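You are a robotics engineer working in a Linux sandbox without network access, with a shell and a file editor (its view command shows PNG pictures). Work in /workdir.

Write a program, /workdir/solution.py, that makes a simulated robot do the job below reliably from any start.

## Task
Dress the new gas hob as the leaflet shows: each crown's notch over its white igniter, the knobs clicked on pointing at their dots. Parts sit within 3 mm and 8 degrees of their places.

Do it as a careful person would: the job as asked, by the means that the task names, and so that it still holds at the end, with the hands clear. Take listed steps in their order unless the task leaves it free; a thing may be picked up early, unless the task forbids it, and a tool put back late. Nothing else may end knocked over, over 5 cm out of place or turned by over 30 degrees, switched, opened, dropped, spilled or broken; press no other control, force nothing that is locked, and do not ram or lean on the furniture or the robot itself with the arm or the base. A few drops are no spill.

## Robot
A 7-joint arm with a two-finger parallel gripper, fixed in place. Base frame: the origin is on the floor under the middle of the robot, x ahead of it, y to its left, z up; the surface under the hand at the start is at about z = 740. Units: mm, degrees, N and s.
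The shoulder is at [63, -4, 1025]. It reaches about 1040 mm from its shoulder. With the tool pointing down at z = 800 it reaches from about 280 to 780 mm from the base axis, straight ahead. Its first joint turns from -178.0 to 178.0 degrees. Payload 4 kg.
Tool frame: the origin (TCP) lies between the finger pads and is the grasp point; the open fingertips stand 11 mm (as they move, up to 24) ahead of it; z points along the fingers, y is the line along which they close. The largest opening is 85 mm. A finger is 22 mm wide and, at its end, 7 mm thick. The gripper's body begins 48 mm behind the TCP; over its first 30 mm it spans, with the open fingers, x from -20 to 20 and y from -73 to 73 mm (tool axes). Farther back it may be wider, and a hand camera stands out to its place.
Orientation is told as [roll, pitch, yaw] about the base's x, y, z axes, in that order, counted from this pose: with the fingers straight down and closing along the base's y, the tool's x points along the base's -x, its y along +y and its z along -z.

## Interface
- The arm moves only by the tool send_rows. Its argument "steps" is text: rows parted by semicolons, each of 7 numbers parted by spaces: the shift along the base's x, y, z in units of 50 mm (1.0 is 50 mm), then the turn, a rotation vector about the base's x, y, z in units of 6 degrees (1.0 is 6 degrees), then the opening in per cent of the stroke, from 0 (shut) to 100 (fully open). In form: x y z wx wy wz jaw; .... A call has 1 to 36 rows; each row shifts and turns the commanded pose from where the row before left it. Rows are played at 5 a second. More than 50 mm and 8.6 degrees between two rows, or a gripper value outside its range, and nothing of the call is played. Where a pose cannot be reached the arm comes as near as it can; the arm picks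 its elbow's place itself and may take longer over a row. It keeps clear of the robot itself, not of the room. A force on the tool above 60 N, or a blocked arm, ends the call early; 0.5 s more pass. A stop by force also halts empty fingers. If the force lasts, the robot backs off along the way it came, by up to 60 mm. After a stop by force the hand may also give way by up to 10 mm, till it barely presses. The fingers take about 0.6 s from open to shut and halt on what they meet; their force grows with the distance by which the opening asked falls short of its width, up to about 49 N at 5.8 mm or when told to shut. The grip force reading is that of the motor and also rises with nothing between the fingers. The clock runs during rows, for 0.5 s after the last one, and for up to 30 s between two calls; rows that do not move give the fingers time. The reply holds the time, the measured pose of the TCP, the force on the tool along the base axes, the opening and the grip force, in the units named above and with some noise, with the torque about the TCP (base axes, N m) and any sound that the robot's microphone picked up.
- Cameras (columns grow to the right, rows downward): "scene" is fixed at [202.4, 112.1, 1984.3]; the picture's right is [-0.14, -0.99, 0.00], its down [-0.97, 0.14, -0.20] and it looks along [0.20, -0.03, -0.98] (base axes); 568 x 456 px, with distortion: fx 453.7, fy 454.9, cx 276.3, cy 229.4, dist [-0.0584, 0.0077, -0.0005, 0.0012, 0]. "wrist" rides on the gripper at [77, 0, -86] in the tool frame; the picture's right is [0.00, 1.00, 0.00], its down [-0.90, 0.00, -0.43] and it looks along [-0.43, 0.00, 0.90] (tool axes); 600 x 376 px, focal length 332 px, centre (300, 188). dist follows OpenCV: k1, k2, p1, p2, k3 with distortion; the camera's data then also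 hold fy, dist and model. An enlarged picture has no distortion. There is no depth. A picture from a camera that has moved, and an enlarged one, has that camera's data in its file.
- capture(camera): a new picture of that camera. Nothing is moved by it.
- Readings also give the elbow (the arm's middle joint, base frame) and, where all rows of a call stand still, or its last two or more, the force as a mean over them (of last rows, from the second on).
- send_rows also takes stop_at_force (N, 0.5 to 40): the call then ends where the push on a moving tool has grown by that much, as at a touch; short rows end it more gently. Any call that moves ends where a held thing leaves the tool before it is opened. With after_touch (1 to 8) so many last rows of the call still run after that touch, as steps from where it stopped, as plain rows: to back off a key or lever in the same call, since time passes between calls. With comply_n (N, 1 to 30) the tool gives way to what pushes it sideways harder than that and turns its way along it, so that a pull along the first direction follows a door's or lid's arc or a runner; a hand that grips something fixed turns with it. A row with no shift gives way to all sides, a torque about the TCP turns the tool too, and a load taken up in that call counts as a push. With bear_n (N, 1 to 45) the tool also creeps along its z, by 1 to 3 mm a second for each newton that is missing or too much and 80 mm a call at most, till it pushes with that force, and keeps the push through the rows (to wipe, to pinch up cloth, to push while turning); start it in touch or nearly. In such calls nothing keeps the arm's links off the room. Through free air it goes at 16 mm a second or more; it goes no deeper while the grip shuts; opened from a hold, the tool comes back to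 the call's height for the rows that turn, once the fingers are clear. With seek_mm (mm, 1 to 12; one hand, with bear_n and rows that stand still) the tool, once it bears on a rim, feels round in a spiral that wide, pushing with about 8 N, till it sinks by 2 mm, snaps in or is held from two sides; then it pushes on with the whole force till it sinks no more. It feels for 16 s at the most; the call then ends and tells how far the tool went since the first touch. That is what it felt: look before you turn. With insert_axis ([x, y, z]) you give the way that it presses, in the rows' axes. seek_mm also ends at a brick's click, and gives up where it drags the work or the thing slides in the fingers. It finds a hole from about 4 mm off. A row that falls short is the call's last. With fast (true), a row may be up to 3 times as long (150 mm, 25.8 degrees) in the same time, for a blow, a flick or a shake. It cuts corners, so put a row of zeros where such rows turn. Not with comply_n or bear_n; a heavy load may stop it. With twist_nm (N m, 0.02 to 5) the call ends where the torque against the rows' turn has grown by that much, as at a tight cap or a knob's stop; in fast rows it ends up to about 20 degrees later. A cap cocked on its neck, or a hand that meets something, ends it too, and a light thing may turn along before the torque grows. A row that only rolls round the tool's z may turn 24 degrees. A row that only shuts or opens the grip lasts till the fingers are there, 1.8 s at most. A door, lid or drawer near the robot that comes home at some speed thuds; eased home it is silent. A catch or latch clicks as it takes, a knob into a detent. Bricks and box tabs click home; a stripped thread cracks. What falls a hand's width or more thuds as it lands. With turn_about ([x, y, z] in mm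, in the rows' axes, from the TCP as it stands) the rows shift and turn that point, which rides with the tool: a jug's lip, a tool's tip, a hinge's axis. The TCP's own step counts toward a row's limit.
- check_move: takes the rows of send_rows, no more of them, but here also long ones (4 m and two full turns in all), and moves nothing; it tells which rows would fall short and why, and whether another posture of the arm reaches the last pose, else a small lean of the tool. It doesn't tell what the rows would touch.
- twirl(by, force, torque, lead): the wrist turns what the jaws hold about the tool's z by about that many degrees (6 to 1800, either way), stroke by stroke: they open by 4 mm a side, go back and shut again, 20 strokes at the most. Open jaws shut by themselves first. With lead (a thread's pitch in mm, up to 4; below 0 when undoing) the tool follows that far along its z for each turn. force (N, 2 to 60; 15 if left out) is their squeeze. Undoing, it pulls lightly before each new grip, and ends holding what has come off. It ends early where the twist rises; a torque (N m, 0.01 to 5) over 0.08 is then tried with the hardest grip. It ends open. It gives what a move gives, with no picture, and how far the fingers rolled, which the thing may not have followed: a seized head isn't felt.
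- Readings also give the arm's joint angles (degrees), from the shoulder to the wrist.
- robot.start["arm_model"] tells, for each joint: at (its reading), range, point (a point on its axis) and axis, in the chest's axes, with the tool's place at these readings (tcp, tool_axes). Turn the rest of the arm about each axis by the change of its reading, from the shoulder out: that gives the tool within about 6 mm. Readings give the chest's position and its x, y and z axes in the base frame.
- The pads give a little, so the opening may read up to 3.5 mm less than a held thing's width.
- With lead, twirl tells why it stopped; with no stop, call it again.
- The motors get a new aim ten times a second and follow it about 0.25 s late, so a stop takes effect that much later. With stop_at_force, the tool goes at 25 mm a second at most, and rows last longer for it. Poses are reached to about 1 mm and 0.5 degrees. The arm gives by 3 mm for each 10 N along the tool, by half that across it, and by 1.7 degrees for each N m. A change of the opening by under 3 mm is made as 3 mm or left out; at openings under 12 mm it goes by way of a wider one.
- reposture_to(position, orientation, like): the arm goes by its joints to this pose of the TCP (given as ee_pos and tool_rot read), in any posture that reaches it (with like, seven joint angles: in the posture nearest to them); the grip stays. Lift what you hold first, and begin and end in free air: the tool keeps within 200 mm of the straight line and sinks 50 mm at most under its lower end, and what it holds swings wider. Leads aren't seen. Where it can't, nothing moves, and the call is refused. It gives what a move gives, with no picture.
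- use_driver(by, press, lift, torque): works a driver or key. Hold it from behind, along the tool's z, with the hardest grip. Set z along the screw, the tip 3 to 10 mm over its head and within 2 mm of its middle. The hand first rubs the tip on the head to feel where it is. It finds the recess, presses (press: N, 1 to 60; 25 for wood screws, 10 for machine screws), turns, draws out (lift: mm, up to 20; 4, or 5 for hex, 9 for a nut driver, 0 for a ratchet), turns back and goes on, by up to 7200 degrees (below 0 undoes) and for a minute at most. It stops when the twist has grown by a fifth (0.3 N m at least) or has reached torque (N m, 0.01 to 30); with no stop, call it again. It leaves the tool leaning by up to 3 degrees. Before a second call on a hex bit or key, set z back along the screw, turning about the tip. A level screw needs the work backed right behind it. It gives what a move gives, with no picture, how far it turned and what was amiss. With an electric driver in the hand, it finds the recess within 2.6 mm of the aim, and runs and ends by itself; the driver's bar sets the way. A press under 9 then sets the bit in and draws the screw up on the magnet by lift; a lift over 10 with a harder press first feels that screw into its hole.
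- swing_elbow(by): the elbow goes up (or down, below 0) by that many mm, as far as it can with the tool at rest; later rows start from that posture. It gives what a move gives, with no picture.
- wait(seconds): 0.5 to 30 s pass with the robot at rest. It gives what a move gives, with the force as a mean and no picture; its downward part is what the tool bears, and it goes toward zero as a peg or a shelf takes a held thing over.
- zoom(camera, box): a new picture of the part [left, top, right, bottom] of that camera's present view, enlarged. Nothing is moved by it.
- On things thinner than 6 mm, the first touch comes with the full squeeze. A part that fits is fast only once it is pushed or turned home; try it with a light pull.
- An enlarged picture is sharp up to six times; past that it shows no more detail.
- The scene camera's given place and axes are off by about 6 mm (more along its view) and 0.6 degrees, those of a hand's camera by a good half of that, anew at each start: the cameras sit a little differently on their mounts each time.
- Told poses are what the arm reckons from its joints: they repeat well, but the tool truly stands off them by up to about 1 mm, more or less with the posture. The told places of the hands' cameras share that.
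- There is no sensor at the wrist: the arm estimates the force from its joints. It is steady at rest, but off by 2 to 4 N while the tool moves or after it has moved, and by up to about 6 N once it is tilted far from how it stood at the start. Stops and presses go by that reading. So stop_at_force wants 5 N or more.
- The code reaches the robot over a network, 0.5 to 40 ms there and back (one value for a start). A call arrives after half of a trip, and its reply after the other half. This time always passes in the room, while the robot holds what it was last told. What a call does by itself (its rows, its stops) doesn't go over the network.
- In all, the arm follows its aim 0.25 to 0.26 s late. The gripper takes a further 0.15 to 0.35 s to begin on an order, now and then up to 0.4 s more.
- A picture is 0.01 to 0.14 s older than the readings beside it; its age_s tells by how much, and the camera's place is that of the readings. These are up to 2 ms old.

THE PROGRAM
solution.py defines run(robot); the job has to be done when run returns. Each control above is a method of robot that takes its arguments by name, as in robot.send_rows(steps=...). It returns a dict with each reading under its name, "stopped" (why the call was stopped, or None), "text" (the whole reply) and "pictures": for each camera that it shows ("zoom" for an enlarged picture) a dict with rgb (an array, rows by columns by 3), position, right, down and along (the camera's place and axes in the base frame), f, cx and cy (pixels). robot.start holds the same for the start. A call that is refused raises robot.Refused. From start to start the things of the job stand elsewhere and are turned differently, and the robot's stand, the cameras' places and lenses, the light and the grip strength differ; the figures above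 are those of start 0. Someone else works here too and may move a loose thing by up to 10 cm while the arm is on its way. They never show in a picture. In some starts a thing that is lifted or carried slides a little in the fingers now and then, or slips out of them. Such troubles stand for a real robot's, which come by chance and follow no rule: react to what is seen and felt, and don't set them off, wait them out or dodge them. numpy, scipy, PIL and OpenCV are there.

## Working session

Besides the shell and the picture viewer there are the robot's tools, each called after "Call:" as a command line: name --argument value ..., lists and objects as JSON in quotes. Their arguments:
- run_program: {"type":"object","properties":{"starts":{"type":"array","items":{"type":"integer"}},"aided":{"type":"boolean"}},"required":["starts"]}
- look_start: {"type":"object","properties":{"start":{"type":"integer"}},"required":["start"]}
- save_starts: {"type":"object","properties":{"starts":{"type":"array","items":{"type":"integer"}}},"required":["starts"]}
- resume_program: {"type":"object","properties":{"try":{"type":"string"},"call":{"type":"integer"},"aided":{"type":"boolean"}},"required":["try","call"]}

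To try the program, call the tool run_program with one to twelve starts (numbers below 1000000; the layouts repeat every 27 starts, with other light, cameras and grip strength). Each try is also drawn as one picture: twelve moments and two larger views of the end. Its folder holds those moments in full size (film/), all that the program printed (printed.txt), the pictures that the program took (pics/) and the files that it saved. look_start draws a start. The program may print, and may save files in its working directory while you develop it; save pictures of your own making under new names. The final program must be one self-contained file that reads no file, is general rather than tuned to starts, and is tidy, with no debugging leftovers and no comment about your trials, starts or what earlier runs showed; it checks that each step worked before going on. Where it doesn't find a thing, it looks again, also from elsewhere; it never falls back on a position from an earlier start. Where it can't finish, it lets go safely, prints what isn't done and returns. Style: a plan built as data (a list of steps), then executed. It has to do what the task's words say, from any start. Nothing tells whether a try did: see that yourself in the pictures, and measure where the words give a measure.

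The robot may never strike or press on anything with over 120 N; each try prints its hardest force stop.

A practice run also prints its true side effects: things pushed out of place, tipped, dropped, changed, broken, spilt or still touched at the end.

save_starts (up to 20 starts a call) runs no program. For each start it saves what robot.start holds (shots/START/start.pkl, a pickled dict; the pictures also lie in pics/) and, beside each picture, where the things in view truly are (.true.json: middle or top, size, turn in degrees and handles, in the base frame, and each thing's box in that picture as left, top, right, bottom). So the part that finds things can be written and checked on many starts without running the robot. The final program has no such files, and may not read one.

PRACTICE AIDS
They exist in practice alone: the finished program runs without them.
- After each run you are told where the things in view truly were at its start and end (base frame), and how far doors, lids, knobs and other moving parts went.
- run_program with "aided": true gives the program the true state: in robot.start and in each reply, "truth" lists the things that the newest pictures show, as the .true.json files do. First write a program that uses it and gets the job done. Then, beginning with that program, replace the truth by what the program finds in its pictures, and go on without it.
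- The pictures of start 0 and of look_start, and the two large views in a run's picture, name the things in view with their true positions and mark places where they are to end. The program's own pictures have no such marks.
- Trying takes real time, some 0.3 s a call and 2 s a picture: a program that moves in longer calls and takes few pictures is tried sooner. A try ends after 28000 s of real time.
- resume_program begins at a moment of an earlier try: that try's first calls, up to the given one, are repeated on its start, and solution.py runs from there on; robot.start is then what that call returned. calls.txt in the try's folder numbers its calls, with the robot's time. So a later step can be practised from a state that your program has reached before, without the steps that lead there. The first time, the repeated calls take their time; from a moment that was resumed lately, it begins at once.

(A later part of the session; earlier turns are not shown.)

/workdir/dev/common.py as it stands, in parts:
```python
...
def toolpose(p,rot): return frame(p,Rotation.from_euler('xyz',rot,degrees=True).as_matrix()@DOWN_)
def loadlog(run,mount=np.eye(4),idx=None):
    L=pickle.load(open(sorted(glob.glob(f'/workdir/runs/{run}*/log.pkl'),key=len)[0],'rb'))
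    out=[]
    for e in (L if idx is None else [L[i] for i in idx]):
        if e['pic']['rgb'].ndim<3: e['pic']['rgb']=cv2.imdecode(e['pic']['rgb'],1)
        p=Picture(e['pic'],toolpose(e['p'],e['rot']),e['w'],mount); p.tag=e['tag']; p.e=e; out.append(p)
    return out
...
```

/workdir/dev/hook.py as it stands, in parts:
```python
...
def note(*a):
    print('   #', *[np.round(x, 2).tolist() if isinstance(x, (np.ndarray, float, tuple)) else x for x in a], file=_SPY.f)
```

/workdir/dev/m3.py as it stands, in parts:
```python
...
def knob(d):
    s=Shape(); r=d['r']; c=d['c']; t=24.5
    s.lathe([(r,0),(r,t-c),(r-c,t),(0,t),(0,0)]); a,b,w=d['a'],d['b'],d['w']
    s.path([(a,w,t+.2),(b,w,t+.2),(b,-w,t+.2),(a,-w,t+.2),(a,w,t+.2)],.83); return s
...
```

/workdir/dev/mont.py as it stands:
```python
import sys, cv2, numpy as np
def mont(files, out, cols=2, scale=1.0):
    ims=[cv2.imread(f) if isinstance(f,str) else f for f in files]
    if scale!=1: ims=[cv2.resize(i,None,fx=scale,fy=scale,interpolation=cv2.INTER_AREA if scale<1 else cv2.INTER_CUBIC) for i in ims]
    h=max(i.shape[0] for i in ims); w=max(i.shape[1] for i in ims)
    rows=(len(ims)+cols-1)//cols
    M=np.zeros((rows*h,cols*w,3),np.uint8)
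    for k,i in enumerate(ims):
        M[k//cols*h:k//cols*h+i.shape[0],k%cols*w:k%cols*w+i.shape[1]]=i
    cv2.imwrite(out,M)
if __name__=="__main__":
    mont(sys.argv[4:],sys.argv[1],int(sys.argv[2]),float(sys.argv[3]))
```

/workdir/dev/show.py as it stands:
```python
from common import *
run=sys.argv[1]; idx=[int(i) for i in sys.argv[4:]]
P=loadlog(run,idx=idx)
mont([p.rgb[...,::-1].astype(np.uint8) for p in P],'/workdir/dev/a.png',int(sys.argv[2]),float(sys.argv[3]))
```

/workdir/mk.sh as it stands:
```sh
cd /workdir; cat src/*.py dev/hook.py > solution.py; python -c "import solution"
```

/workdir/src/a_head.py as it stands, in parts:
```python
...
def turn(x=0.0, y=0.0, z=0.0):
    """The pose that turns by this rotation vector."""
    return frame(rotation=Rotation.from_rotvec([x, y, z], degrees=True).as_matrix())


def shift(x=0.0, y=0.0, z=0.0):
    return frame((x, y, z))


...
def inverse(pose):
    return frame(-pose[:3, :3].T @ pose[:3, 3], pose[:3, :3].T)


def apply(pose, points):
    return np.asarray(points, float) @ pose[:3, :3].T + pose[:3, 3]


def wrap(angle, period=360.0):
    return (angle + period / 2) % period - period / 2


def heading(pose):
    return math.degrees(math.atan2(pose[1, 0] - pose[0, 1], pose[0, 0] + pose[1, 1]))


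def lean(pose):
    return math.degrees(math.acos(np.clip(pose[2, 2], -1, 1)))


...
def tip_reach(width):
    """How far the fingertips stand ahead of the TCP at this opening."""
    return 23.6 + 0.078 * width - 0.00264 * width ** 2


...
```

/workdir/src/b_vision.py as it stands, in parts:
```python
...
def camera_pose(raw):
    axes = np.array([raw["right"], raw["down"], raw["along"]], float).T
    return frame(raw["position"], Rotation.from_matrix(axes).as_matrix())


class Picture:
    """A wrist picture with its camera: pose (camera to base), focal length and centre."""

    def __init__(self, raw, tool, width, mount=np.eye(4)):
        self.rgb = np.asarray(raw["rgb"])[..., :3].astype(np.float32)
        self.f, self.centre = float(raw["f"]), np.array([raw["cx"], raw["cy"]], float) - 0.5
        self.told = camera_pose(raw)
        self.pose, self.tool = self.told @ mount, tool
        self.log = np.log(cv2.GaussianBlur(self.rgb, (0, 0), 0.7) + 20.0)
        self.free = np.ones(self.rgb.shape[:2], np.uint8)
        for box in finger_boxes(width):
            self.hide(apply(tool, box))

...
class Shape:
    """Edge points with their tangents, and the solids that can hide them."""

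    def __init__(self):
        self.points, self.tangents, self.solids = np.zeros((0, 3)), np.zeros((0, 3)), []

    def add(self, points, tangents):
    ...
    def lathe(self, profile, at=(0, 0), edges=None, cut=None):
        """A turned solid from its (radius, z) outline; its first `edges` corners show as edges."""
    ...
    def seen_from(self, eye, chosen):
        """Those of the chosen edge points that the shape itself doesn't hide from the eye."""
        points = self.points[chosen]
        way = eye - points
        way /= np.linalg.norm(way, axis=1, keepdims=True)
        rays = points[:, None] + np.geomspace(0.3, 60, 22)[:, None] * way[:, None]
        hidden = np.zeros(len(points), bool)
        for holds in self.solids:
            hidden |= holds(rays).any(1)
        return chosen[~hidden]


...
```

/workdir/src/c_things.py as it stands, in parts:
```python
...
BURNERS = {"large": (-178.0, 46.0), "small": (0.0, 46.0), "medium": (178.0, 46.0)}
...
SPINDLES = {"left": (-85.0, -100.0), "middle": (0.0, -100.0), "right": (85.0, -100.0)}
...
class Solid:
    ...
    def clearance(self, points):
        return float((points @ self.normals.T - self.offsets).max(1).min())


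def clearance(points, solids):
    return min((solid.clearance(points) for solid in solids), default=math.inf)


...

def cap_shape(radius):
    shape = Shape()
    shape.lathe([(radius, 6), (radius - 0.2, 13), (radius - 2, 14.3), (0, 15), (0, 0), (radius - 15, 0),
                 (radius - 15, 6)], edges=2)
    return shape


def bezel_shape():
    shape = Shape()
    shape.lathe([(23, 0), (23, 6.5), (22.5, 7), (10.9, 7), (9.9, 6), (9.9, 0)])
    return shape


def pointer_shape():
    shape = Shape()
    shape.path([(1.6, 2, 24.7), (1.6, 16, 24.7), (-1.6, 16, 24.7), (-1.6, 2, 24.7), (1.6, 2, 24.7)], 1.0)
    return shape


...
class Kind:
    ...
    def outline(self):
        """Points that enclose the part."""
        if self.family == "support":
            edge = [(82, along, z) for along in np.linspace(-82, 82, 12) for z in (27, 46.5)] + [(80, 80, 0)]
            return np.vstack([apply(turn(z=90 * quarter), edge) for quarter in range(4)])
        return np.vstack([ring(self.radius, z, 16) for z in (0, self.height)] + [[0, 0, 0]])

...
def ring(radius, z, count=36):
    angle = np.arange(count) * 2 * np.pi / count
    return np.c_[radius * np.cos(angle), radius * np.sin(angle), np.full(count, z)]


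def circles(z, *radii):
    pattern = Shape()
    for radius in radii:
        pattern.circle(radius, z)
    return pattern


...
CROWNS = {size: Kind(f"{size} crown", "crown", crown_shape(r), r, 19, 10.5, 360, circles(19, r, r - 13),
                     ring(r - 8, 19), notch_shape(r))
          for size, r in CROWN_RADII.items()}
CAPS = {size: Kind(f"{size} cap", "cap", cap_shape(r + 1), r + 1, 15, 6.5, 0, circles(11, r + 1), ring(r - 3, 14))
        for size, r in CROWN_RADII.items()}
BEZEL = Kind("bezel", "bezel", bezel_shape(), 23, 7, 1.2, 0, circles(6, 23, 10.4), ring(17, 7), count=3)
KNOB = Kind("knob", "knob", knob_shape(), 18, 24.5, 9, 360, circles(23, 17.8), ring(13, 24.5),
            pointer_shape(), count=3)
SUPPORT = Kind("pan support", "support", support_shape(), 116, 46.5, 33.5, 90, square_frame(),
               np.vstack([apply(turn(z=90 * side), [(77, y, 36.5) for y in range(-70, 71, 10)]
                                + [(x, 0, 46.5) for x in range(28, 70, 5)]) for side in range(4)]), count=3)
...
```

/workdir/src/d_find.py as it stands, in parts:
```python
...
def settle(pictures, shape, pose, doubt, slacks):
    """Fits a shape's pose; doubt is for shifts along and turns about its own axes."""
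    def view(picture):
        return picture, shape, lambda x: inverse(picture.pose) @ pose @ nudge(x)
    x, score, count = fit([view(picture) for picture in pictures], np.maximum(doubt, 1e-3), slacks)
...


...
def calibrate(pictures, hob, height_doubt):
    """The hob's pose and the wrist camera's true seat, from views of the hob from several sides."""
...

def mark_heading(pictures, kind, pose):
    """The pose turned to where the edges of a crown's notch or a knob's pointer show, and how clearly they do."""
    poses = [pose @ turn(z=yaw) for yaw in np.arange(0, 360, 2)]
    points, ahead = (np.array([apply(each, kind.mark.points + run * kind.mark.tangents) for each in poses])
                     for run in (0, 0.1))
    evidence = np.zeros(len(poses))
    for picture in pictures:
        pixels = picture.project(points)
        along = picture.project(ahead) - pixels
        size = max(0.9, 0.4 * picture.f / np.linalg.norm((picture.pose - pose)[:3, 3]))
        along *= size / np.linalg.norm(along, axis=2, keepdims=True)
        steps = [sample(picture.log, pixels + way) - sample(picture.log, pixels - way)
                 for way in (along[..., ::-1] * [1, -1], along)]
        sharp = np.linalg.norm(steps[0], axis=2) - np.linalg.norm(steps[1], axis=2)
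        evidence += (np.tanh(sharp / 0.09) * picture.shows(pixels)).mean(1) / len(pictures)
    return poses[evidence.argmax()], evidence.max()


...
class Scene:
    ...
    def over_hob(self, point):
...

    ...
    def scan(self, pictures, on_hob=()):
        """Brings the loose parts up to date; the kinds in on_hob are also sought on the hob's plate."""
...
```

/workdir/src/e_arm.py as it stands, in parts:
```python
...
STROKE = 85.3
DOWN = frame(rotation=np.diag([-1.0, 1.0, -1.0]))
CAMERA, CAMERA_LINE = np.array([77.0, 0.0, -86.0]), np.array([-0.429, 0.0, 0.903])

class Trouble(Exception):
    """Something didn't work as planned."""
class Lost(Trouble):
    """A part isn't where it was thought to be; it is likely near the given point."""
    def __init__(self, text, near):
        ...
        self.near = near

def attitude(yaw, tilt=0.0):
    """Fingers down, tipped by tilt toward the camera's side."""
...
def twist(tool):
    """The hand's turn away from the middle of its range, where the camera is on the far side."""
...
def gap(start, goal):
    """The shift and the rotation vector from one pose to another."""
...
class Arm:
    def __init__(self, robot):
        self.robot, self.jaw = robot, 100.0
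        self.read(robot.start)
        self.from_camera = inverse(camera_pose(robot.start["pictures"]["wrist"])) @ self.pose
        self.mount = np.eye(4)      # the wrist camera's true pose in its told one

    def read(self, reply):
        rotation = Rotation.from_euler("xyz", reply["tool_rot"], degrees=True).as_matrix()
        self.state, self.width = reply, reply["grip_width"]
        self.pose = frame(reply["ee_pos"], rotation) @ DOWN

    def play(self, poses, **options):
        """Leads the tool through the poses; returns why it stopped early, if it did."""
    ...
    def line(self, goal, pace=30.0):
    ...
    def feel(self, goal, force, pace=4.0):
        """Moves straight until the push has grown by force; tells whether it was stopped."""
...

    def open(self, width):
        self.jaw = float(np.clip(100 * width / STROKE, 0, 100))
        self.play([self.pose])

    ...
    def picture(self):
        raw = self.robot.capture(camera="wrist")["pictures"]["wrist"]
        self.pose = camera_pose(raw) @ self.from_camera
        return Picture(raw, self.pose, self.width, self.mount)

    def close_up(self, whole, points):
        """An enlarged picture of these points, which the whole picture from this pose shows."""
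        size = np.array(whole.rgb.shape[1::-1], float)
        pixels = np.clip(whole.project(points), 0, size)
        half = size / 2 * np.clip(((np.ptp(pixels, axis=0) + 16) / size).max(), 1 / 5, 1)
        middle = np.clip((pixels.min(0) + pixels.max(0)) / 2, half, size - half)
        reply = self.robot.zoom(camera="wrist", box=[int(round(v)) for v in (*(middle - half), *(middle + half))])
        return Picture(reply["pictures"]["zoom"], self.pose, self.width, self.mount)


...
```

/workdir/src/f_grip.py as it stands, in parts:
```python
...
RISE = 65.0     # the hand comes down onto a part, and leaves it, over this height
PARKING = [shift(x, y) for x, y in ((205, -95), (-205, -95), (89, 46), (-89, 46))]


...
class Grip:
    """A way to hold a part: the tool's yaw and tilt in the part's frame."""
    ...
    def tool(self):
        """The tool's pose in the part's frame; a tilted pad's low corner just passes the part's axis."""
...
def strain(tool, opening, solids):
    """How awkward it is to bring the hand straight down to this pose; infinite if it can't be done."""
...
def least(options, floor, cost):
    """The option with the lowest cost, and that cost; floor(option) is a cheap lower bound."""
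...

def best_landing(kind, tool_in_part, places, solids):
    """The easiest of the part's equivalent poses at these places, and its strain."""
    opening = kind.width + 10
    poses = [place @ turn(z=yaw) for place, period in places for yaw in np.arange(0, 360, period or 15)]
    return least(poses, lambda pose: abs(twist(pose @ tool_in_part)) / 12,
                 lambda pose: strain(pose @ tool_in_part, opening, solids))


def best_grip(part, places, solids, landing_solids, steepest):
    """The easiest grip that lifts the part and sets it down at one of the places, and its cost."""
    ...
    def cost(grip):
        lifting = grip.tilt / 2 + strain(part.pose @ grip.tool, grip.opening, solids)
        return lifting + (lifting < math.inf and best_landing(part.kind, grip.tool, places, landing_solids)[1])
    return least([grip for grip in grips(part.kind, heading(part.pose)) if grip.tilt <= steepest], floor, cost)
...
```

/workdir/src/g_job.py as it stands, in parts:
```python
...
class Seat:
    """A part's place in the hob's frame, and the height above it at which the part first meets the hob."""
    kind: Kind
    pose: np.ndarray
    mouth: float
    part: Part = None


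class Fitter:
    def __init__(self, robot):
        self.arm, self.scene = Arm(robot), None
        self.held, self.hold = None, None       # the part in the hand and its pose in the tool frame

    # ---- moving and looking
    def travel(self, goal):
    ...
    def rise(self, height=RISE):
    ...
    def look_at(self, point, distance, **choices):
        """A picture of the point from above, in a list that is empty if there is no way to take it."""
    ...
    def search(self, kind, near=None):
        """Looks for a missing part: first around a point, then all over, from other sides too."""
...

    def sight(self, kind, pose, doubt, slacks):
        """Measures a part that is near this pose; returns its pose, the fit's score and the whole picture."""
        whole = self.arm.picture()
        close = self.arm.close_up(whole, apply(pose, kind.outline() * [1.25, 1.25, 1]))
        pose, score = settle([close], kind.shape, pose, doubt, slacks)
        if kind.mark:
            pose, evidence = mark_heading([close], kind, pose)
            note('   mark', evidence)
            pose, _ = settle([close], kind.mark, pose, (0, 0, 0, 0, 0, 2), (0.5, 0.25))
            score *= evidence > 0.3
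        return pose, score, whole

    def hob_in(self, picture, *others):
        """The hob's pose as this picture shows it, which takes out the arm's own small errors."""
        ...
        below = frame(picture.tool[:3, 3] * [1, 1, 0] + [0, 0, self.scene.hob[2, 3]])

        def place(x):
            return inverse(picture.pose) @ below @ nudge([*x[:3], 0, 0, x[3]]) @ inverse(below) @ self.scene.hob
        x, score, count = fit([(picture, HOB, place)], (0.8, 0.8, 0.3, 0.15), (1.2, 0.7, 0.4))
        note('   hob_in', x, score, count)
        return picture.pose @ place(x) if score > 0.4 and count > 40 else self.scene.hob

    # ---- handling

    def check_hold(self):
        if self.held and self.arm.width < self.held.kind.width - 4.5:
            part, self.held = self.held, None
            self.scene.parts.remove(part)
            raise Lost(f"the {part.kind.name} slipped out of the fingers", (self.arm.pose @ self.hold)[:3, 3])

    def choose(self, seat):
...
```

```bash
cd /workdir; python - <<'E'
p='src/e_arm.py'; s=open(p).read()
s=s.replace("np.array([77.0, 0.0, -86.0])","np.array([76.8, 0.0, -86.1])")
s=s.replace('''        self.from_camera = inverse(camera_pose(robot.start["pictures"]["wrist"])) @ self.pose
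''','''        camera = camera_pose(robot.start["pictures"]["wrist"])
        self.bias = shift(*(apply(self.pose, CAMERA) - camera[:3, 3]))      # from the pictures' frame to the readings'
        self.from_camera = inverse(self.bias @ camera) @ self.pose
''')
s=s.replace('''        self.pose = camera_pose(raw) @ self.from_camera
        return Picture(raw, self.pose, self.width, self.mount)
''','''        self.pose = self.bias @ camera_pose(raw) @ self.from_camera
        return Picture(raw, self.pose, self.width, self.mount, self.bias)
''')
s=s.replace('''Picture(reply["pictures"]["zoom"], self.pose, self.width, self.mount)''','''Picture(reply["pictures"]["zoom"], self.pose, self.width, self.mount, self.bias)''')
open(p,'w').write(s)
p='src/b_vision.py'; s=open(p).read()
s=s.replace("def __init__(self, raw, tool, width, mount=np.eye(4)):","def __init__(self, raw, tool, width, mount, bias):")
s=s.replace("self.told = camera_pose(raw)","self.told = bias @ camera_pose(raw)")
open(p,'w').write(s)
p='dev/common.py'; s=open(p).read()
s=s.replace("""    out=[]
    for e in (L""","""    out=[]
    bias=shift(*np.median([apply(toolpose(e['p'],e['rot']),CAMERA)-e['pic']['position'] for e in L],0))
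    for e in (L""").replace("e['w'],mount); p.tag","e['w'],mount,bias); p.tag")
s+='''
def calib(run):
    """mount and hob pose of a logged job run"""
    import re
    d=sorted(glob.glob(f'/workdir/runs/{run}*/trace.txt'),key=len)[0]; tr=open(d).read().split('\\n')
    i=[k for k,l in enumerate(tr) if l.startswith('   # hob [')][0]
    v=[float(x) for x in re.findall(r'-?\\d+\\.?\\d*',tr[i])]
    n=sum(' capture ' in l for l in tr[:i])
    hob,m,_=calibrate(loadlog(run,idx=range(n-6,n)),shift(*v[:3])@turn(z=v[3]),0.05)
    return hob,m
'''
open(p,'w').write(s)
E
awk '/choose large cap/{f=1} /choose bezel/{f=0} f&&/zoom/{printf "%s ",$3}' runs/013_start0/trace.txt; echo; cd dev; cat > m12.py <<'E'
from common import *
hob,m=calib('013'); print(hob[:3,3],m[:3,3])
idx=[int(a) for a in sys.argv[1:]]
mont([np.clip(255*(p.rgb[...,::-1]/255)**0.7,0,255).astype(np.uint8) for p in loadlog('013',m,idx)],'a.png',3,0.7)
E
python m12.py $(awk '/choose large cap/{f=1} /choose bezel/{f=0} f&&/zoom/{printf "%s ",$3}' ../runs/013_start0/trace.txt | awk '{print $1,$2,$3,$6,$7,$8,$9,$12,$14}')
```

```text
36 38 40 42 44 46 49 51 53 55 57 59 62 64 66 68 70 
[439.09  79.56 783.59] [-0.19 -4.01  5.63]
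```

View /workdir/dev/a.png

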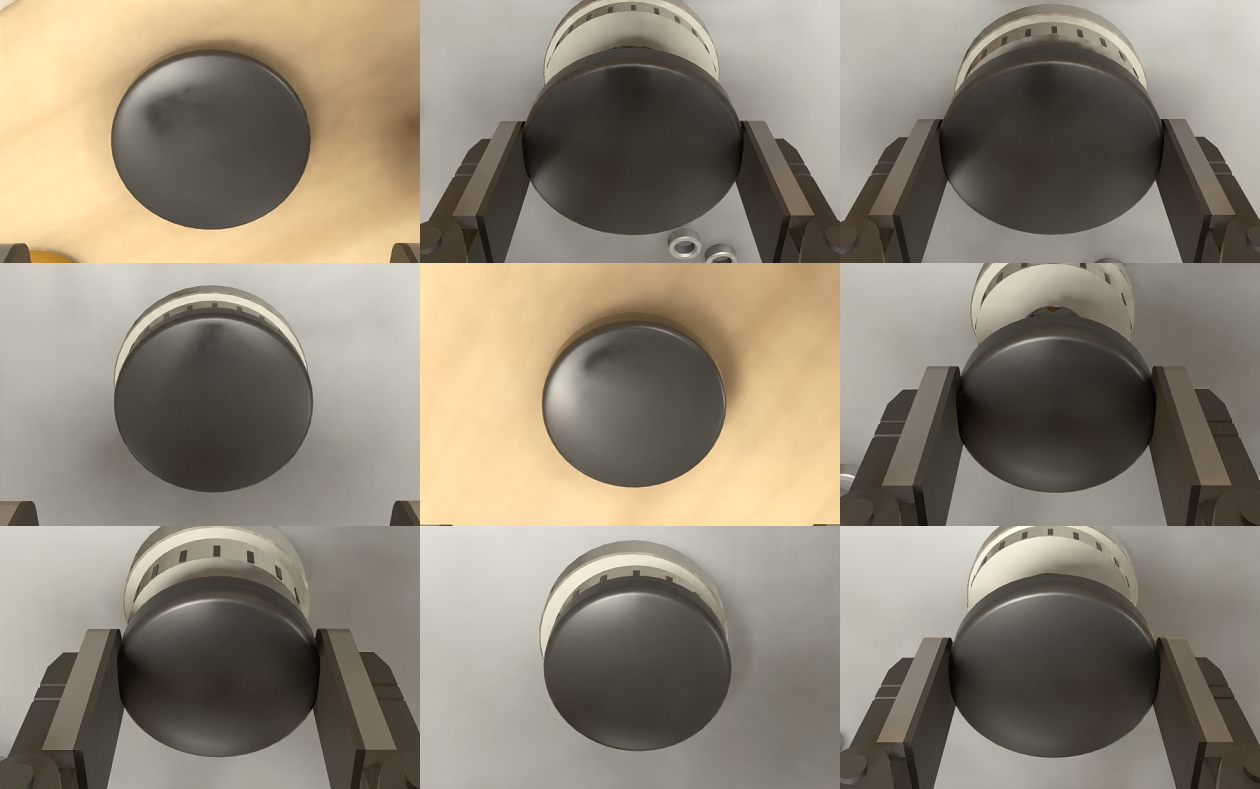

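```bash
cd /workdir; python - <<'E'
p='src/b_vision.py'; s=open(p).read()
s=s.replace('''    def __init__(self):
        self.points, self.tangents, self.solids = np.zeros((0, 3)), np.zeros((0, 3)), []
''','''    def __init__(self, outline_only=False):
        self.points, self.tangents, self.solids = np.zeros((0, 3)), np.zeros((0, 3)), []
        self.probes = np.geomspace(0.3, 60, 22)
        if outline_only:
            self.probes = np.r_[self.probes, -self.probes]
''')
s=s.replace("np.geomspace(0.3, 60, 22)[:, None] * way","self.probes[:, None] * way")
open(p,'w').write(s)
p='src/c_things.py'; s=open(p).read()
i=s.index("def cap_shape");j=s.index("def pointer_shape")
s=s[:i]+'''def cap_shape(radius):
    shape = Shape(outline_only=True)
    shape.lathe([(radius, 6), (radius, 12.6), (radius - 0.5, 13.7), (radius - 2, 14.3), (0, 15), (0, 6)], edges=3)
    return shape


def bezel_shape():
    shape = Shape()
    shape.lathe([(23, 0), (23, 7.5), (22.5, 8), (10.9, 8), (9.9, 7), (9.9, 0)])
    return shape


'''+s[j:]
s=s.replace('bezel_shape(), 23, 7, 1.2, 0, circles(6, 23, 10.4), ring(17, 7)','bezel_shape(), 23, 8, 1.5, 0, circles(7, 23, 10.4), ring(17, 8)')
open(p,'w').write(s)
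E
cd dev; cat > m12.py <<'E'
from common import *
hob,m=calib('013')
for k,idx in ((CAPS['large'],(38,40,42,44)),(CAPS['small'],(51,53,55,57)),(CAPS['medium'],(64,66,68))):
    for p in loadlog('013',m,idx):
        nominal=inverse(Grip(k,0,0).tool)
        out=[]
        for doubt in ((3,3,2,3,3,0),(2,.7,1.5,.3,2,0)):
            pose,s=settle([p],k.shape,p.tool@nominal,doubt,(3,1.5,.8,.4,.25)); d=inverse(p.tool@nominal)@pose
            out+=[d[:3,3],Rotation.from_matrix(d[:3,:3]).as_rotvec(degrees=True)[:2],round(s,2)]
        print(k.name,*out)
for k,i,at in ((CAPS['large'],46,-178),(CAPS['small'],59,0),(CAPS['medium'],70,178)):
    p,=loadlog('013',m,[i]); n=hob@shift(at,46,14)
    pose,s=settle([p],k.shape,n,(2,2,2,2,2,0),(2,1,.5,.3)); d=inverse(n)@pose; print('placed',d[:3,3],lean(d),s)
for k,i,at in ((CAPS['large'],36,(680,-299)),(CAPS['small'],49,(349,-365)),(CAPS['medium'],62,(464,-493))):
    p,=loadlog('013',m,[i]); n=shift(*at,hob[2,3]-44)
    pose,s=settle([p],k.shape,n,(3,3,3,0,0,0),(3,1,.5,.3)); d=inverse(n)@pose; print('table',d[:3,3],lean(d),s)
E
python m12.py
```

```text
large cap [ 0.7   0.11 -1.06] [-0.01  0.31] 0.93 [ 0.64  0.11 -0.99] [0.  0.4] 0.93
large cap [ 0.7  -0.03 -1.15] [0.08 0.34] 0.91 [ 0.62 -0.02 -1.07] [0.01 0.43] 0.91
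large cap [ 0.7   0.24 -1.17] [0.04 0.52] 0.94 [ 0.65  0.23 -1.11] [0.   0.58] 0.94
large cap [ 0.53 -0.01 -1.08] [0.07 0.42] 0.92 [ 0.44  0.01 -0.98] [0.   0.52] 0.92
small cap [ 1.71  0.36 -0.85] [0.36 0.35] 0.86 [ 1.54  0.33 -0.67] [0.02 0.57] 0.89
small cap [ 1.53  0.48 -0.47] [0.3  0.72] 0.94 [ 1.47  0.42 -0.4 ] [0.02 0.76] 0.94
small cap [ 1.38  0.19 -0.46] [0.45 0.53] 0.94 [ 1.29  0.15 -0.37] [0.03 0.63] 0.93
small cap [ 1.35  0.58 -0.34] [0.37 0.63] 0.96 [ 1.34  0.52 -0.31] [0.02 0.58] 0.95
medium cap [ 1.19  0.17 -0.67] [-0.32  0.03] 0.93 [ 1.11  0.16 -0.58] [-0.05  0.15] 0.94
medium cap [ 1.32  0.08 -0.48] [-0.43  0.16] 0.93 [ 1.25  0.08 -0.41] [-0.06  0.26] 0.92
medium cap [ 1.3   0.45 -0.43] [-0.41  0.24] 0.95 [ 1.24  0.44 -0.37] [-0.06  0.33] 0.93
placed [ 1.32 -0.13 -1.07] 0.3618500891181282 0.9048352187284389
placed [ 1.25 -0.4  -0.85] 0.6490924963316569 0.9153481481792748
placed [-0.52  1.03 -1.23] 0.10380888379682698 0.9470745105382178
table [-1.57  1.13 -1.24] 0.0 0.8387269988812104
table [-0.72  1.25 -1.63] 0.0 0.8956533326945958
table [-0.64  0.84 -1.6 ] 0.0 0.908171247299047
```

```bash
cd /workdir; python - <<'E'
p='src/c_things.py'; s=open(p).read()
s=s.replace('cap_shape(r + 1), r + 1,','cap_shape(r + 0.85), r + 1,')
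open(p,'w').write(s)

p='src/e_arm.py'; s=open(p).read()
s=s.replace("self.robot, self.jaw = robot, 100.0","self.robot, self.jaw, self.sounds = robot, 100.0, \"\"")
s=s.replace('''        self.state, self.width = reply, reply["grip_width"]
''','''        self.state, self.width = reply, reply["grip_width"]
        self.sounds += str(reply.get("heard", ""))
''')
s=s.replace('''    def open(self, width):''','''    def seek(self):
        """Feels round on a rim until the held part sinks in."""
        self.play([self.pose] * 3, bear_n=12, seek_mm=3, insert_axis=[0, 0, -1])

    def press(self, travel):
        """Pushes straight down, by at most travel, until something snaps; then eases off."""
        start, resting = self.pose[2, 3], self.state["force"][2]
        for _ in range(12):
            push = self.state["force"][2] - resting
            if "snap" in self.sounds or push > 50 or start - self.pose[2, 3] > travel:
                break
            self.play([shift(z=-2.5 if push < 40 else -1.5) @ self.pose])
        self.play([shift(z=max(0.1, (self.state["force"][2] - resting) / 3)) @ self.pose])

    def open(self, width):''')
open(p,'w').write(s)

p='src/f_grip.py'; s=open(p).read()
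s=s.replace('''PARKING = [shift(x, y) for x, y in ((205, -95), (-205, -95), (89, 46), (-89, 46))]
''','''PARKING = [shift(x, y) for x, y in ((205, -95), (-205, -95), (89, 46), (-89, 46))]     # bare spots of the hob
STEEPEST = {"crown": 24, "cap": 48, "bezel": 48, "knob": 8, "support": 48}    # the tilt with which a part is fitted
''')
s=s.replace('''def best_landing(kind, tool_in_part, places, solids):
    """The easiest of the part's equivalent poses at these places, and its strain."""
    opening = kind.width + 10
    poses = [place @ turn(z=yaw) for place, period in places for yaw in np.arange(0, 360, period or 15)]
    return least(poses, lambda pose: abs(twist(pose @ tool_in_part)) / 12,
                 lambda pose: strain(pose @ tool_in_part, opening, solids))
''','''def turned_copies(pose, period):
    return [pose @ turn(z=yaw) for yaw in np.arange(0, 360, period or 15)]


def best_landing(grip, places, solids):
    """The place at which a part in this grip is most easily set down, and the strain."""
    return least(places, lambda pose: abs(twist(pose @ grip.tool)) / 12,
                 lambda pose: strain(pose @ grip.tool, grip.opening, solids))
''')
s=s.replace("best_landing(part.kind, grip.tool, places, landing_solids)[1]","best_landing(grip, places, landing_solids)[1]")
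open(p,'w').write(s)

p='src/g_job.py'; s=open(p).read()
i=s.index("    # ---- handling")
s=s[:i]+'''    # ---- taking a part

    def check_hold(self):
        if self.held and self.arm.width < self.held.kind.width - 4.5:
            part, self.held = self.held, None
            self.scene.parts.remove(part)
            raise Lost(f"the {part.kind.name} slipped out of the fingers", (self.arm.pose @ self.hold)[:3, 3])

    def spare_places(self, part):
        """Free places to put a part down: on the hob's bare plate, or where a part of its size has lain."""
        scene, kind = self.scene, part.kind
        places = [pose for radius, pose in self.vacated if radius > kind.radius - 15]
        places += [] if kind is SUPPORT else [scene.hob @ place for place in PARKING]
        solids = scene.solids(part)
        return [copy for place in places for copy in turned_copies(place, kind is SUPPORT and 90)
                if clearance(apply(place, kind.outline()), solids[scene.over_hob(place[:3, 3]):]) > 5]

    def choose(self, seat):
        """The part to take and its grip, and whether it can go straight to its seat in that grip."""
        scene, options = self.scene, []
        loose = scene.loose(seat.kind)
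        for part in [part for part in loose if scene.over_hob(part.pose[:3, 3])] or loose:
            solids = scene.solids(part)
            lifting = solids[scene.over_hob(part.pose[:3, 3]):]
            grip, cost = best_grip(part, seat.places(scene.hob), lifting, solids[1:], STEEPEST[seat.kind.family])
            options.append((cost, part, grip, True))
            if grip is None:
                grip, cost = best_grip(part, self.spare_places(part), lifting, solids[1:], 90)
                options.append((cost + 100, part, grip, False))
        cost, *choice = min(options, key=lambda option: option[0], default=[math.inf])
        if cost == math.inf:
            raise Trouble(f"no {seat.kind.name} can be gripped where it lies")
        note('choose', seat.kind.name, choice[0].pose[:3, 3], heading(choice[0].pose), choice[1].yaw, choice[1].tilt, choice[2], cost)
        return choice

    def pick(self, part, grip):
        arm, kind = self.arm, part.kind
        arm.jaw = 100 * grip.opening / STROKE
        self.travel(shift(z=RISE) @ part.pose @ grip.tool)
        pose, score, _ = self.sight(kind, part.pose, (3, 3, 0.5, 0, 0), (3, 1.5, 0.8, 0.4))
        note('pick sight', pose[:3, 3], heading(pose), score)
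        if score < 0.4 or np.linalg.norm((pose - part.pose)[:3, 3]) > 8:
            self.scene.parts.remove(part)
            raise Lost(f"the {kind.name} is no longer where it was", part.pose[:3, 3])
        turned = abs(wrap(heading(pose) - heading(part.pose)))
        part.pose = pose
        if turned > 20:
            raise Trouble(f"the {kind.name} lies turned otherwise")
        tool = pose @ grip.tool
        arm.line(shift(z=kind.height - kind.hold_above + 16) @ tool)
        if arm.feel(tool, 8):
            if arm.pose[2, 3] - tool[2, 3] > 3:
                raise Trouble(f"the fingers met something above the {kind.name}")
            arm.line(shift(z=0.7) @ arm.pose)
        arm.open(0)
        note('gripped', arm.width, gap(arm.pose, tool))
        if abs(arm.width + 1 - kind.width) > 3:
            arm.open(grip.opening)
            raise Trouble(f"the fingers didn't close on the {kind.name}")
        self.held, self.grip, self.hold, arm.sounds = part, grip, inverse(arm.pose) @ pose, ""
        self.hold[1, 3] = 0.0
        if not self.scene.over_hob(pose[:3, 3]):
            self.vacated.append((kind.radius, pose))
        self.rise(40)
        self.check_hold()

    # ---- setting it down

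    def measure_hold(self, landing):
        """Finds how the part sits in the fingers; returns the landing as the same view shows it."""
        kind = self.held.kind
        for doubt, slacks in (((2, 2, 2, 2, 2), (3, 1.5, 0.8, 0.4, 0.25)), ((8, 8, 8, 8, 8), (8, 5, 3, 1.5, 0.8, 0.4))):
            pose, score, whole = self.sight(kind, self.arm.pose @ self.hold, doubt, slacks)
            note('   hold', gap(self.arm.pose @ self.hold, pose), score)
            if score > 0.5:
                break
        if score < 0.35:
            raise Trouble(f"the {kind.name} can't be made out in the fingers")
        self.hold = inverse(self.arm.pose) @ pose
        return self.hob_in(whole, (kind, pose)) @ inverse(self.scene.hob) @ landing

    def align(self, landing, mouth):
        """Brings the held part just over its landing; returns the tool's pose for setting it down."""
        arm, kind = self.arm, self.held.kind
        for _ in range(4):
            seen = self.measure_hold(landing)
            aside, above, tipped, turned = misfit(kind, seen, arm.pose @ self.hold)
            note('   miss', aside, above, tipped, turned)
            if aside < 0.7 and above < mouth + 8 and tipped < 1.2 and turned < 0.6:
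                break
            arm.line(shift(z=mouth + 5) @ seen @ inverse(self.hold), 10)
            self.check_hold()
        return seen @ inverse(self.hold)

    def insert(self, seat):
        """Lowers the held part into its seat; a part that stays on the rim is lifted and tried again."""
        arm, kind = self.arm, seat.kind
        landing, _ = best_landing(self.grip, seat.places(self.scene.hob), self.scene.solids(self.held)[1:])
        self.travel(shift(z=seat.mouth + 22) @ landing @ inverse(self.hold))
        for trial in range(4):
            arm.feel(shift(z=-6) @ self.align(landing, seat.mouth), 12, 3)
            if trial % 2:
                arm.seek()
            self.check_hold()
            aside, above, tipped, turned = misfit(kind, self.measure_hold(landing), arm.pose @ self.hold)
            note('lowered', aside, above, tipped, turned, arm.state['force'], arm.sounds)
            if aside < 2.2 and turned < 3.5 and above + 0.8 * kind.radius * math.radians(tipped) < seat.mouth - 2:
                self.held.pose = landing
                return
            self.rise(seat.mouth + 8)
            self.check_hold()
        raise Trouble(f"the {kind.name} doesn't go into its seat")

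    def let_go(self):
        part, self.held = self.held, None
        self.arm.open(part.kind.width + 13)
        self.rise()

    def put_aside(self):
        """Puts the held part down on a spare place, or failing that right where it is."""
        arm, part, depth = self.arm, self.held, 200
        landing, _ = best_landing(self.grip, self.spare_places(part), self.scene.solids(part)[1:])
        if landing is not None:
            self.travel(shift(z=20) @ landing @ inverse(self.hold))
            depth = 35
        arm.feel(shift(z=-depth) @ arm.pose, 8)
        self.check_hold()
        part.pose = arm.pose @ self.hold
        self.let_go()

    def click_on(self, knob):
        """Presses the held knob home; if it slides in the fingers instead, the shut fingertips finish the push."""
        arm = self.arm
        arm.press(3.5)
        self.let_go()
        if "snap" not in arm.sounds:
            top = shift(*knob.pose[:3, 3]) @ shift(z=KNOB.height + tip_reach(0)) @ attitude(heading(arm.pose @ DOWN))
            arm.open(0)
            arm.line(shift(z=12) @ top)
            arm.feel(shift(z=-5) @ top, 8, 2)
            arm.press(6)
            arm.jaw = 100.0
            self.rise()
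        if "snap" not in arm.sounds:
            raise Trouble("the knob doesn't click on")

    def sits_well(self, part, seat):
        """Looks at a part that has been let go; its true pose is noted if it isn't in its seat."""
        pose, score, whole = self.sight(part.kind, part.pose, (2, 2, 2, 2, 2), (3, 1.5, 0.8, 0.4), part.kind is KNOB)
        seen = self.hob_in(whole, (part.kind, pose)) @ inverse(self.scene.hob) @ part.pose
        aside, above, tipped, turned = misfit(part.kind, seen, pose)
        note('PLACED', part.kind.name, aside, above, tipped, turned, score, self.arm.sounds)
        if score < 0.35:
            self.scene.parts.remove(part)
            raise Lost(f"the {part.kind.name} isn't in its seat", part.pose[:3, 3])
        if aside < 2.6 and above < 2.5 and tipped < 3 and turned < 6:
            return True
        part.pose = pose
        return False

    # ---- the steps

    def attempt(self, seat):
        """Tries once to bring a part into the seat; tells whether it is there."""
        scene, kind = self.scene, seat.kind
        if not scene.loose(kind):
            self.search(kind)
        point = self.choose(seat)[0].pose[:3, 3]
        for picture in self.look_at(point, 300):
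            scene.scan([picture], [kind] * scene.over_hob(point))
        part, grip, direct = self.choose(seat)
        self.pick(part, grip)
        if not direct:
            self.put_aside()
            return False
        self.insert(seat)
        if kind is KNOB:
            self.click_on(part)
        else:
            self.let_go()
        part.fitted = self.sits_well(part, seat)
        self.fitted[seat] = part
        return part.fitted

    def fit(self, seat):
        lost_near = None
        for _ in range(ATTEMPTS):
            try:
                if self.held:
                    self.put_aside()
                if lost_near is not None:
                    self.search(seat.kind, lost_near)
                lost_near = None
                if self.attempt(seat):
                    return
            except Trouble as trouble:
                print(f"{trouble}; trying again")
                note('TROUBLE', trouble)
                lost_near = trouble.near if isinstance(trouble, Lost) else None
                self.rise(40)
        raise Trouble(f"the {seat.kind.name} isn't in place after {ATTEMPTS} attempts")

    def withdraw(self):
        """Lets go of anything still held and lifts the hand clear."""
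        if self.held:
            self.put_aside()
        self.look_at(self.scene.hob[:3, 3], 450)


def misfit(kind, place, pose):
    """How far a part is beside and above a place, and by how much it is tipped and turned."""
    miss = inverse(place) @ pose
    return np.hypot(*miss[:2, 3]), miss[2, 3], lean(miss), abs(heading(miss)) if kind.period else 0.0


ATTEMPTS = 7
PLAN = [
    ("find the hob and its parts", Fitter.survey),
    *[(f"set the {size} crown on its burner, notch over the igniter", Fitter.fit, Seat(CROWNS[size], shift(*at, 1), 9))
      for size, at in BURNERS.items()],
    *[(f"lay the {size} cap on its crown", Fitter.fit, Seat(CAPS[size], shift(*at, 13.7), 6)) for size, at in BURNERS.items()],
    *[(f"lay a bezel round the {side} spindle", Fitter.fit, Seat(BEZEL, shift(*at, 0), 7)) for side, at in SPINDLES.items()],
    *[(f"click a knob onto the {side} spindle, pointing at its dot", Fitter.fit, Seat(KNOB, shift(*at, 9), 12))
      for side, at in SPINDLES.items()],
    *[(f"stand a pan support over the {size} burner", Fitter.fit, Seat(SUPPORT, shift(*at, 0), 6))
      for size, at in BURNERS.items()],
    ("draw the hand back", Fitter.withdraw),
]


def run(robot):
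    fitter = Fitter(robot)
    for number, (_, action, *arguments) in enumerate(PLAN):
        try:
            action(fitter, *arguments)
        except (Trouble, robot.Refused) as trouble:
            print(f"Stopped: {trouble}. Not done: {PLAN[number][0]} ...")
            return
    print("The hob is dressed.")
'''
s=s.replace('''    mouth: float
    part: Part = None
''','''    mouth: float

    def places(self, hob):
        return turned_copies(hob @ self.pose, self.kind.period)
''')
s=s.replace('''        self.held, self.hold = None, None       # the part in the hand and its pose in the tool frame
''','''        self.held, self.grip, self.hold = None, None, None      # the part in the hand; hold is its pose in the tool frame
        self.vacated, self.fitted = [], {}
''')
s=s.replace("def sight(self, kind, pose, doubt, slacks):","def sight(self, kind, pose, doubt, slacks, marked=True):")
s=s.replace('''        pose, score = settle([close], kind.shape, pose, doubt, slacks)
        if kind.mark:''','''        pose, score = settle([close], kind.shape, pose, (*doubt, 3 * (kind is SUPPORT)), slacks)
        if kind.mark and marked:''')
open(p,'w').write(s)
E
sh mk.sh; cat > dev/rep.py <<'E'
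import sys,glob,re
for d in sorted(glob.glob(f'/workdir/runs/{sys.argv[1]}*')):
    L=open(d+'/trace.txt').read().split('\n'); print('==',d.split('/')[-1])
    P=[];tilts=[];low=[];slides=0
    for l in L:
        v=[float(x) for x in re.findall(r'-?\d+\.?\d*(?:e-?\d+)?',l)]
        if 'PLACED' in l:
            P.append(v[:5])
            if v[0]>1.8 or abs(v[1])>1.3 or v[2]>1.5 or v[3]>2 or v[4]<.55: print(l[:110])
        elif 'TROUBLE' in l: print(l[:150], '@call',last)
        elif '# lowered' in l:
            low.append(v[:4])
            if v[0]>1.8 or v[1]>2.5 or v[2]>1.5 or v[3]>2: print(l[:110],'@call',last)
        elif '# choose' in l: ch=l
        elif '# gripped' in l: tilts.append(ch.split()[-3]+('' if 'True' in ch else 'P'))
        elif '#    hold' in l:
            if max(map(abs,v[:3]))>2.5 or max(map(abs,v[3:6]))>3: slides+=1
            if v[6]<.55: print(l[:110],'@call',last)
        elif '#    mark' in l and v[0]<.5: print(l,'@call',last)
        elif '# pick sight' in l and v[-1]<.55: print(l,'@call',last)
        elif '# parts' in l and ('15' not in l or 'False' in l): print(l)
        elif l[:1].isdigit():
            last=l.split()[0]
            if 'out of reach' in l or ('stopped' in l and 'as was asked' not in l) or ("'heard'" in l and 'snap' not in l): print('   ',l.split()[0],l[l.index('] ',l.index(' q ')):][:190])
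    print('   placed',len(P),'lowered',len(low),'slides',slides,'tilts',' '.join(tilts),'calls',last)
E
```

```text
(no output)
```

Call:
run_program --starts '[8]' --aided true

```text
start 8: the program ran to its end; ended at 530 s after 400 calls; force stops 0; side effects: none; picture: runs/014_start8/film.png
truly, at the start (base frame, mm): large burner crown middle [522.0, -326.0, 749.0], turned 77.0 degrees; small burner crown middle [612.0, -366.0, 749.0], turned 58.0 degrees; medium burner crown middle [380.0, -317.0, 749.0], turned 63.0 degrees; large burner cap middle [576.0, -487.0, 747.0], turned -17.0 degrees; small burner cap middle [779.0, -485.0, 747.0], turned -16.0 degrees; medium burner cap middle [391.0, -416.0, 747.0], turned -178.0 degrees; brass knob bezel middle [708.0, 58.0, 744.0], turned -144.0 degrees; brass knob bezel middle [696.0, -24.0, 744.0], turned -90.0 degrees; brass knob bezel middle [680.0, -117.0, 744.0], turned -108.0 degrees; pan support middle [435.0, 487.0, 763.0], turned 107.0 degrees; pan support middle [690.0, 448.0, 763.0], turned 177.0 degrees; pan support middle [833.0, 233.0, 763.0], turned -90.0 degrees; hob knob middle [671.0, -195.0, 752.0], turned 97.0 degrees; hob knob middle [685.0, -260.0, 752.0], turned -14.0 degrees; hob knob middle [679.0, -388.0, 752.0], turned -98.0 degrees; gas hob middle [491.0, 30.0, 772.0], turned -90.0 degrees
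truly, at the end (base frame, mm): large burner crown middle [537.0, 208.0, 794.0], turned -90.0 degrees; small burner crown middle [536.0, 30.0, 794.0], turned -90.0 degrees; medium burner crown middle [537.0, -149.0, 794.0], turned -90.0 degrees; large burner cap middle [536.0, 208.0, 805.0], turned 43.0 degrees; small burner cap middle [536.0, 31.0, 805.0], turned 14.0 degrees; medium burner cap middle [537.0, -149.0, 805.0], turned -148.0 degrees; brass knob bezel middle [391.0, -55.0, 788.0], turned -157.0 degrees; brass knob bezel middle [390.0, 30.0, 788.0], turned -90.0 degrees; brass knob bezel middle [390.0, 115.0, 788.0], turned -78.0 degrees; pan support middle [537.0, 208.0, 807.0], turned 90.0 degrees; pan support middle [537.0, -148.0, 807.0], turned 180.0 degrees; pan support middle [537.0, 29.0, 807.0], turned -90.0 degrees; hob knob middle [390.0, -55.0, 805.0], turned -90.0 degrees; hob knob middle [390.0, 30.0, 805.0], turned -91.0 degrees; hob knob middle [390.0, 115.0, 805.0], turned -88.0 degrees; gas hob middle [491.0, 30.0, 772.0], turned -90.0 degrees
the fingers didn't close on the small cap; trying again
The hob is dressed.
```

```bash
cd /workdir; python dev/rep.py 014; grep -B14 -A14 "TROUBLE" runs/014_start8/trace.txt | cut -c1-170; grep -E "PLACED knob" -B22 runs/014_start8/trace.txt | head -24 | cut -c1-150
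```

```text
== 014_start8
   #    mark 0.4 @call 32
   #    mark 0.32 @call 35
   #    mark 0.41 @call 38
   # TROUBLE the fingers didn't close on the small cap @call 120
   placed 15 lowered 15 slides 0 tilts 0 0 0 0 32 16 0 0 0 0 8 0 0 0 16 8 calls 400
   # PLACED large cap 0.36 -0.91 0.39 0.0 0.89 
   # choose small cap [779.17, -486.65, 740.99] 0.0 150.0 32 True 39.33
112 186.6 send 22  [732.1, -455.4, 924.2] [0.0, 33.0, 145.7] F [0.6, 0.8, 0.9] w 85.1 q [-30, 54, 11, 52, -14, 42, 7]  
113 capture 53
   # choose small cap [779.07, -486.13, 740.99] 0.0 150.0 32 True 39.33
114 189.7 send 6  [775.4, -483.3, 836.5] [0.1, 31.9, 149.9] F [-0.6, -1.2, 1.0] w 59.2 q [-33, 69, 9, 34, -14, 45, 11]  
115 capture 54
116 zoom 55
   # pick sight [778.7, -486.01, 740.87] 0.0 0.97
117 191.3 send 5  [775.3, -483.7, 796.6] [-0.3, 31.9, 150.1] F [-0.7, -0.9, 1.3] w 59.2 q [-33, 72, 8, 35, -15, 41, 12]  
118 193.3 send 7 {'stop_at_force': 8} [775.4, -484.2, 771.2] [-0.3, 31.9, 150.2] F [-0.9, 0.5, 1.4] w 59.2 q [-33, 74, 8, 36, -15, 39, 12]  
119 194.6 send 1  [775.5, -484.0, 771.1] [0.1, 31.9, 149.9] F [-0.1, 0.9, 0.7] w 0.0 q [-33, 74, 8, 36, -15, 39, 12]  {'mean force': [-0.53, 0.47, 0.89]}
   # gripped 0.0 [[-0.3, 0.01, 0.42], [0.02, -0.13, 0.15]]
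120 195.9 send 1  [775.5, -484.0, 771.1] [0.1, 31.9, 149.9] F [-0.1, 0.8, 0.7] w 59.6 q [-33, 74, 8, 36, -15, 39, 12]  {'mean force': [-0.13, 0.87, 0.67]}
   # TROUBLE the fingers didn't close on the small cap
121 197.7 send 6  [775.6, -484.2, 810.5] [0.2, 31.9, 149.9] F [-0.5, -0.6, 0.0] w 59.6 q [-33, 71, 8, 35, -14, 43, 11]  
   # choose small cap [778.7, -486.01, 740.87] 0.0 150.0 32 True 39.33
122 200.5 send 6  [731.4, -453.1, 924.8] [0.0, 33.0, 146.3] F [-0.8, 0.4, 2.2] w 85.1 q [-30, 54, 12, 53, -15, 41, 8]  
123 capture 56
   # choose small cap [681.32, -469.99, 740.99] 0.0 150.0 16 True 23.41
124 204.9 send 6  [681.2, -470.2, 835.0] [-0.1, 16.2, 149.9] F [-0.5, 0.0, 0.9] w 59.2 q [-35, 66, 11, 35, -14, 63, 13]  
125 capture 57
126 zoom 58
   # pick sight [681.31, -469.85, 740.81] 0.0 0.88
127 206.5 send 5  [681.9, -470.5, 795.4] [-0.2, 15.7, 149.8] F [0.7, -0.4, 0.5] w 59.2 q [-35, 69, 10, 36, -14, 60, 13]  
128 208.4 send 7 {'stop_at_force': 8} [682.0, -469.7, 771.0] [-0.1, 16.1, 149.9] F [0.4, 0.0, 1.3] w 59.2 q [-35, 70, 10, 38, -14, 56, 14]  
129 210.1 send 1  [682.0, -469.8, 771.8] [-0.1, 16.1, 149.9] F [-1.3, -0.2, 0.3] w 45.5 q [-35, 70, 10, 38, -14, 56, 13]  {'mean force': [-1.01, -0.09, 0.54]}
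   # gripped 45.5 [[-0.32, -0.27, -0.69], [-0.03, 0.13, 0.07]]
130 211.9 send 6  [682.2, -468.5, 811.3] [-0.1, 16.2, 149.8] F [1.0, 0.7, -0.3] w 45.5 q [-35, 68, 10, 37, -14, 60, 13]  
259 364.4 send 1  [390.0, 114.3, 826.5] [-0.4, 8.6, -160.1] F [-3.3, -0.4, 24.1] w 36.0 q [16, 23, -3, 130, 2, 18, 0]  
260 365.2 send 1  [390.1, 114.0, 825.9] [-0.4, 8.7, -160.1] F [-4.1, -0.2, 28.5] w 36.0 q [16, 23, -3, 131, 2, 18, 0]  
261 365.9 send 1  [390.3, 114.3, 823.7] [-0.3, 8.8, -160.1] F [-2.6, -1.4, 28.6] w 36.0 q [16, 23, -3, 131, 2, 17, -1]  
262 366.6 send 1  [390.6, 114.6, 822.0] [-0.3, 8.8, -160.1] F [-3.8, -2.1, 30.0] w 36.0 q [16, 24, -3, 131, 2, 17, -1]  
263 367.4 send 1  [390.6, 114.6, 822.0] [-0.3, 8.5, -160.1] F [0.4, -0.3, 7.5] w 35.6 q [16, 24, -3, 131, 2, 17, -1]  
264 368.9 send 1  [390.2, 114.6, 822.1] [-0.3, 8.5, -160.1] F [0.2, 1.1, -0.2] w 48.8 q [16, 23, -3, 131, 2, 17, -1]  {'mean force': [0.21, 1.07, -0.0
265 370.8 send 7  [389.2, 114.1, 883.8] [-0.5, 7.9, -160.1] F [0.5, -0.1, 0.4] w 48.8 q [15, 15, -4, 126, 1, 32, 0]  
266 372.2 send 1  [389.2, 114.0, 883.7] [-0.5, 7.9, -160.1] F [0.5, 0.0, 0.4] w 0.0 q [15, 15, -4, 126, 1, 32, 0]  {'mean force': [0.53, -0.03, 0.42]}
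267 373.5 send 4  [390.4, 113.8, 853.8] [0.1, 0.1, -159.9] F [0.3, 0.6, -1.1] w 0.0 q [16, 22, -3, 120, 2, 37, -1]  
268 375.7 send 9 {'stop_at_force': 8} [390.9, 114.2, 843.5] [0.1, 0.1, -159.9] F [0.0, 0.5, 1.7] w 0.0 q [16, 24, -3, 121, 2, 35, -1] stopped in row 8
269 376.4 send 1  [391.0, 114.3, 843.4] [0.1, 0.2, -159.9] F [-0.5, 0.3, 5.7] w 0.0 q [16, 24, -3, 121, 2, 35, -1]  
270 377.1 send 1  [391.3, 114.4, 843.3] [0.1, 0.2, -159.9] F [-1.9, -0.3, 12.7] w 0.0 q [16, 24, -3, 121, 2, 35, -1]  
271 377.8 send 1  [391.4, 114.2, 843.3] [0.0, 0.3, -159.9] F [-2.3, 0.4, 17.3] w 0.0 q [16, 24, -3, 121, 2, 35, -1]  
272 378.6 send 1  [391.4, 114.2, 843.2] [0.0, 0.3, -159.9] F [-3.9, 0.1, 24.4] w 0.0 q [16, 24, -3, 121, 2, 35, -1]  
273 379.3 send 1  [391.4, 114.3, 843.1] [0.1, 0.4, -159.9] F [-3.5, -1.2, 28.8] w 0.0 q [16, 24, -3, 121, 2, 35, -1]  
274 380.0 send 1  [390.8, 113.9, 842.2] [0.1, 0.4, -159.9] F [-4.4, 0.4, 33.5] w 0.0 q [16, 24, -3, 122, 3, 34, -1]  {'heard': 'snap'}
275 380.8 send 1  [390.9, 114.0, 842.4] [0.1, 0.1, -159.9] F [-0.3, 2.1, 8.0] w 0.0 q [16, 24, -3, 121, 2, 35, -1]  
276 382.7 send 7  [390.6, 114.1, 904.0] [0.2, 0.1, -159.9] F [1.1, 0.7, -0.2] w 84.8 q [16, 17, -4, 116, 2, 47, -1]  
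277 capture 124
278 zoom 125
   #    mark 1.0
   #    hob_in [0.29, 0.03, 0.14, -0.02] 0.62 426
   # PLACED knob 0.18 -0.21 0.43 1.28 0.85 snap
--
```

```bash
cd /workdir; sed -n '/^3[0-9] /,/^42 /p' runs/014_start8/trace.txt | grep -E "zoom|mark" | head -8 | tr '\n' ' '; cd dev; python show.py 014 3 0.7 11 13 15; cd ..; python - <<'E'
p='src/d_find.py'; s=open(p).read()
s=s.replace('''def mark_heading(pictures, kind, pose):
    """The pose turned to where the edges of a crown's notch or a knob's pointer show, and how clearly they do."""
    poses = [pose @ turn(z=yaw) for yaw in np.arange(0, 360, 2)]
''','''def mark_heading(pictures, kind, pose, trust=0.0):
    """The pose turned to where the edges of a crown's notch or a knob's pointer show, and how clearly they do.

    trust is the head start of the pose's own heading.
    """
    yaws = np.arange(-180, 180, 2)
    poses = [pose @ turn(z=yaw) for yaw in yaws]
''')
s=s.replace("    evidence = np.zeros(len(poses))\n","    evidence = trust * np.exp(-(yaws / 8) ** 2)\n")
open(p,'w').write(s)
p='src/g_job.py'; s=open(p).read()
s=s.replace("mark_heading([close], kind, pose)","mark_heading([close], kind, pose, 0.3 if self.held else 0.1)")
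open(p,'w').write(s)
E
sh mk.sh
```

```text
32 zoom 11    #    mark 0.4 35 zoom 13    #    mark 0.32 38 zoom 15    #    mark 0.41 42 zoom 17 
```

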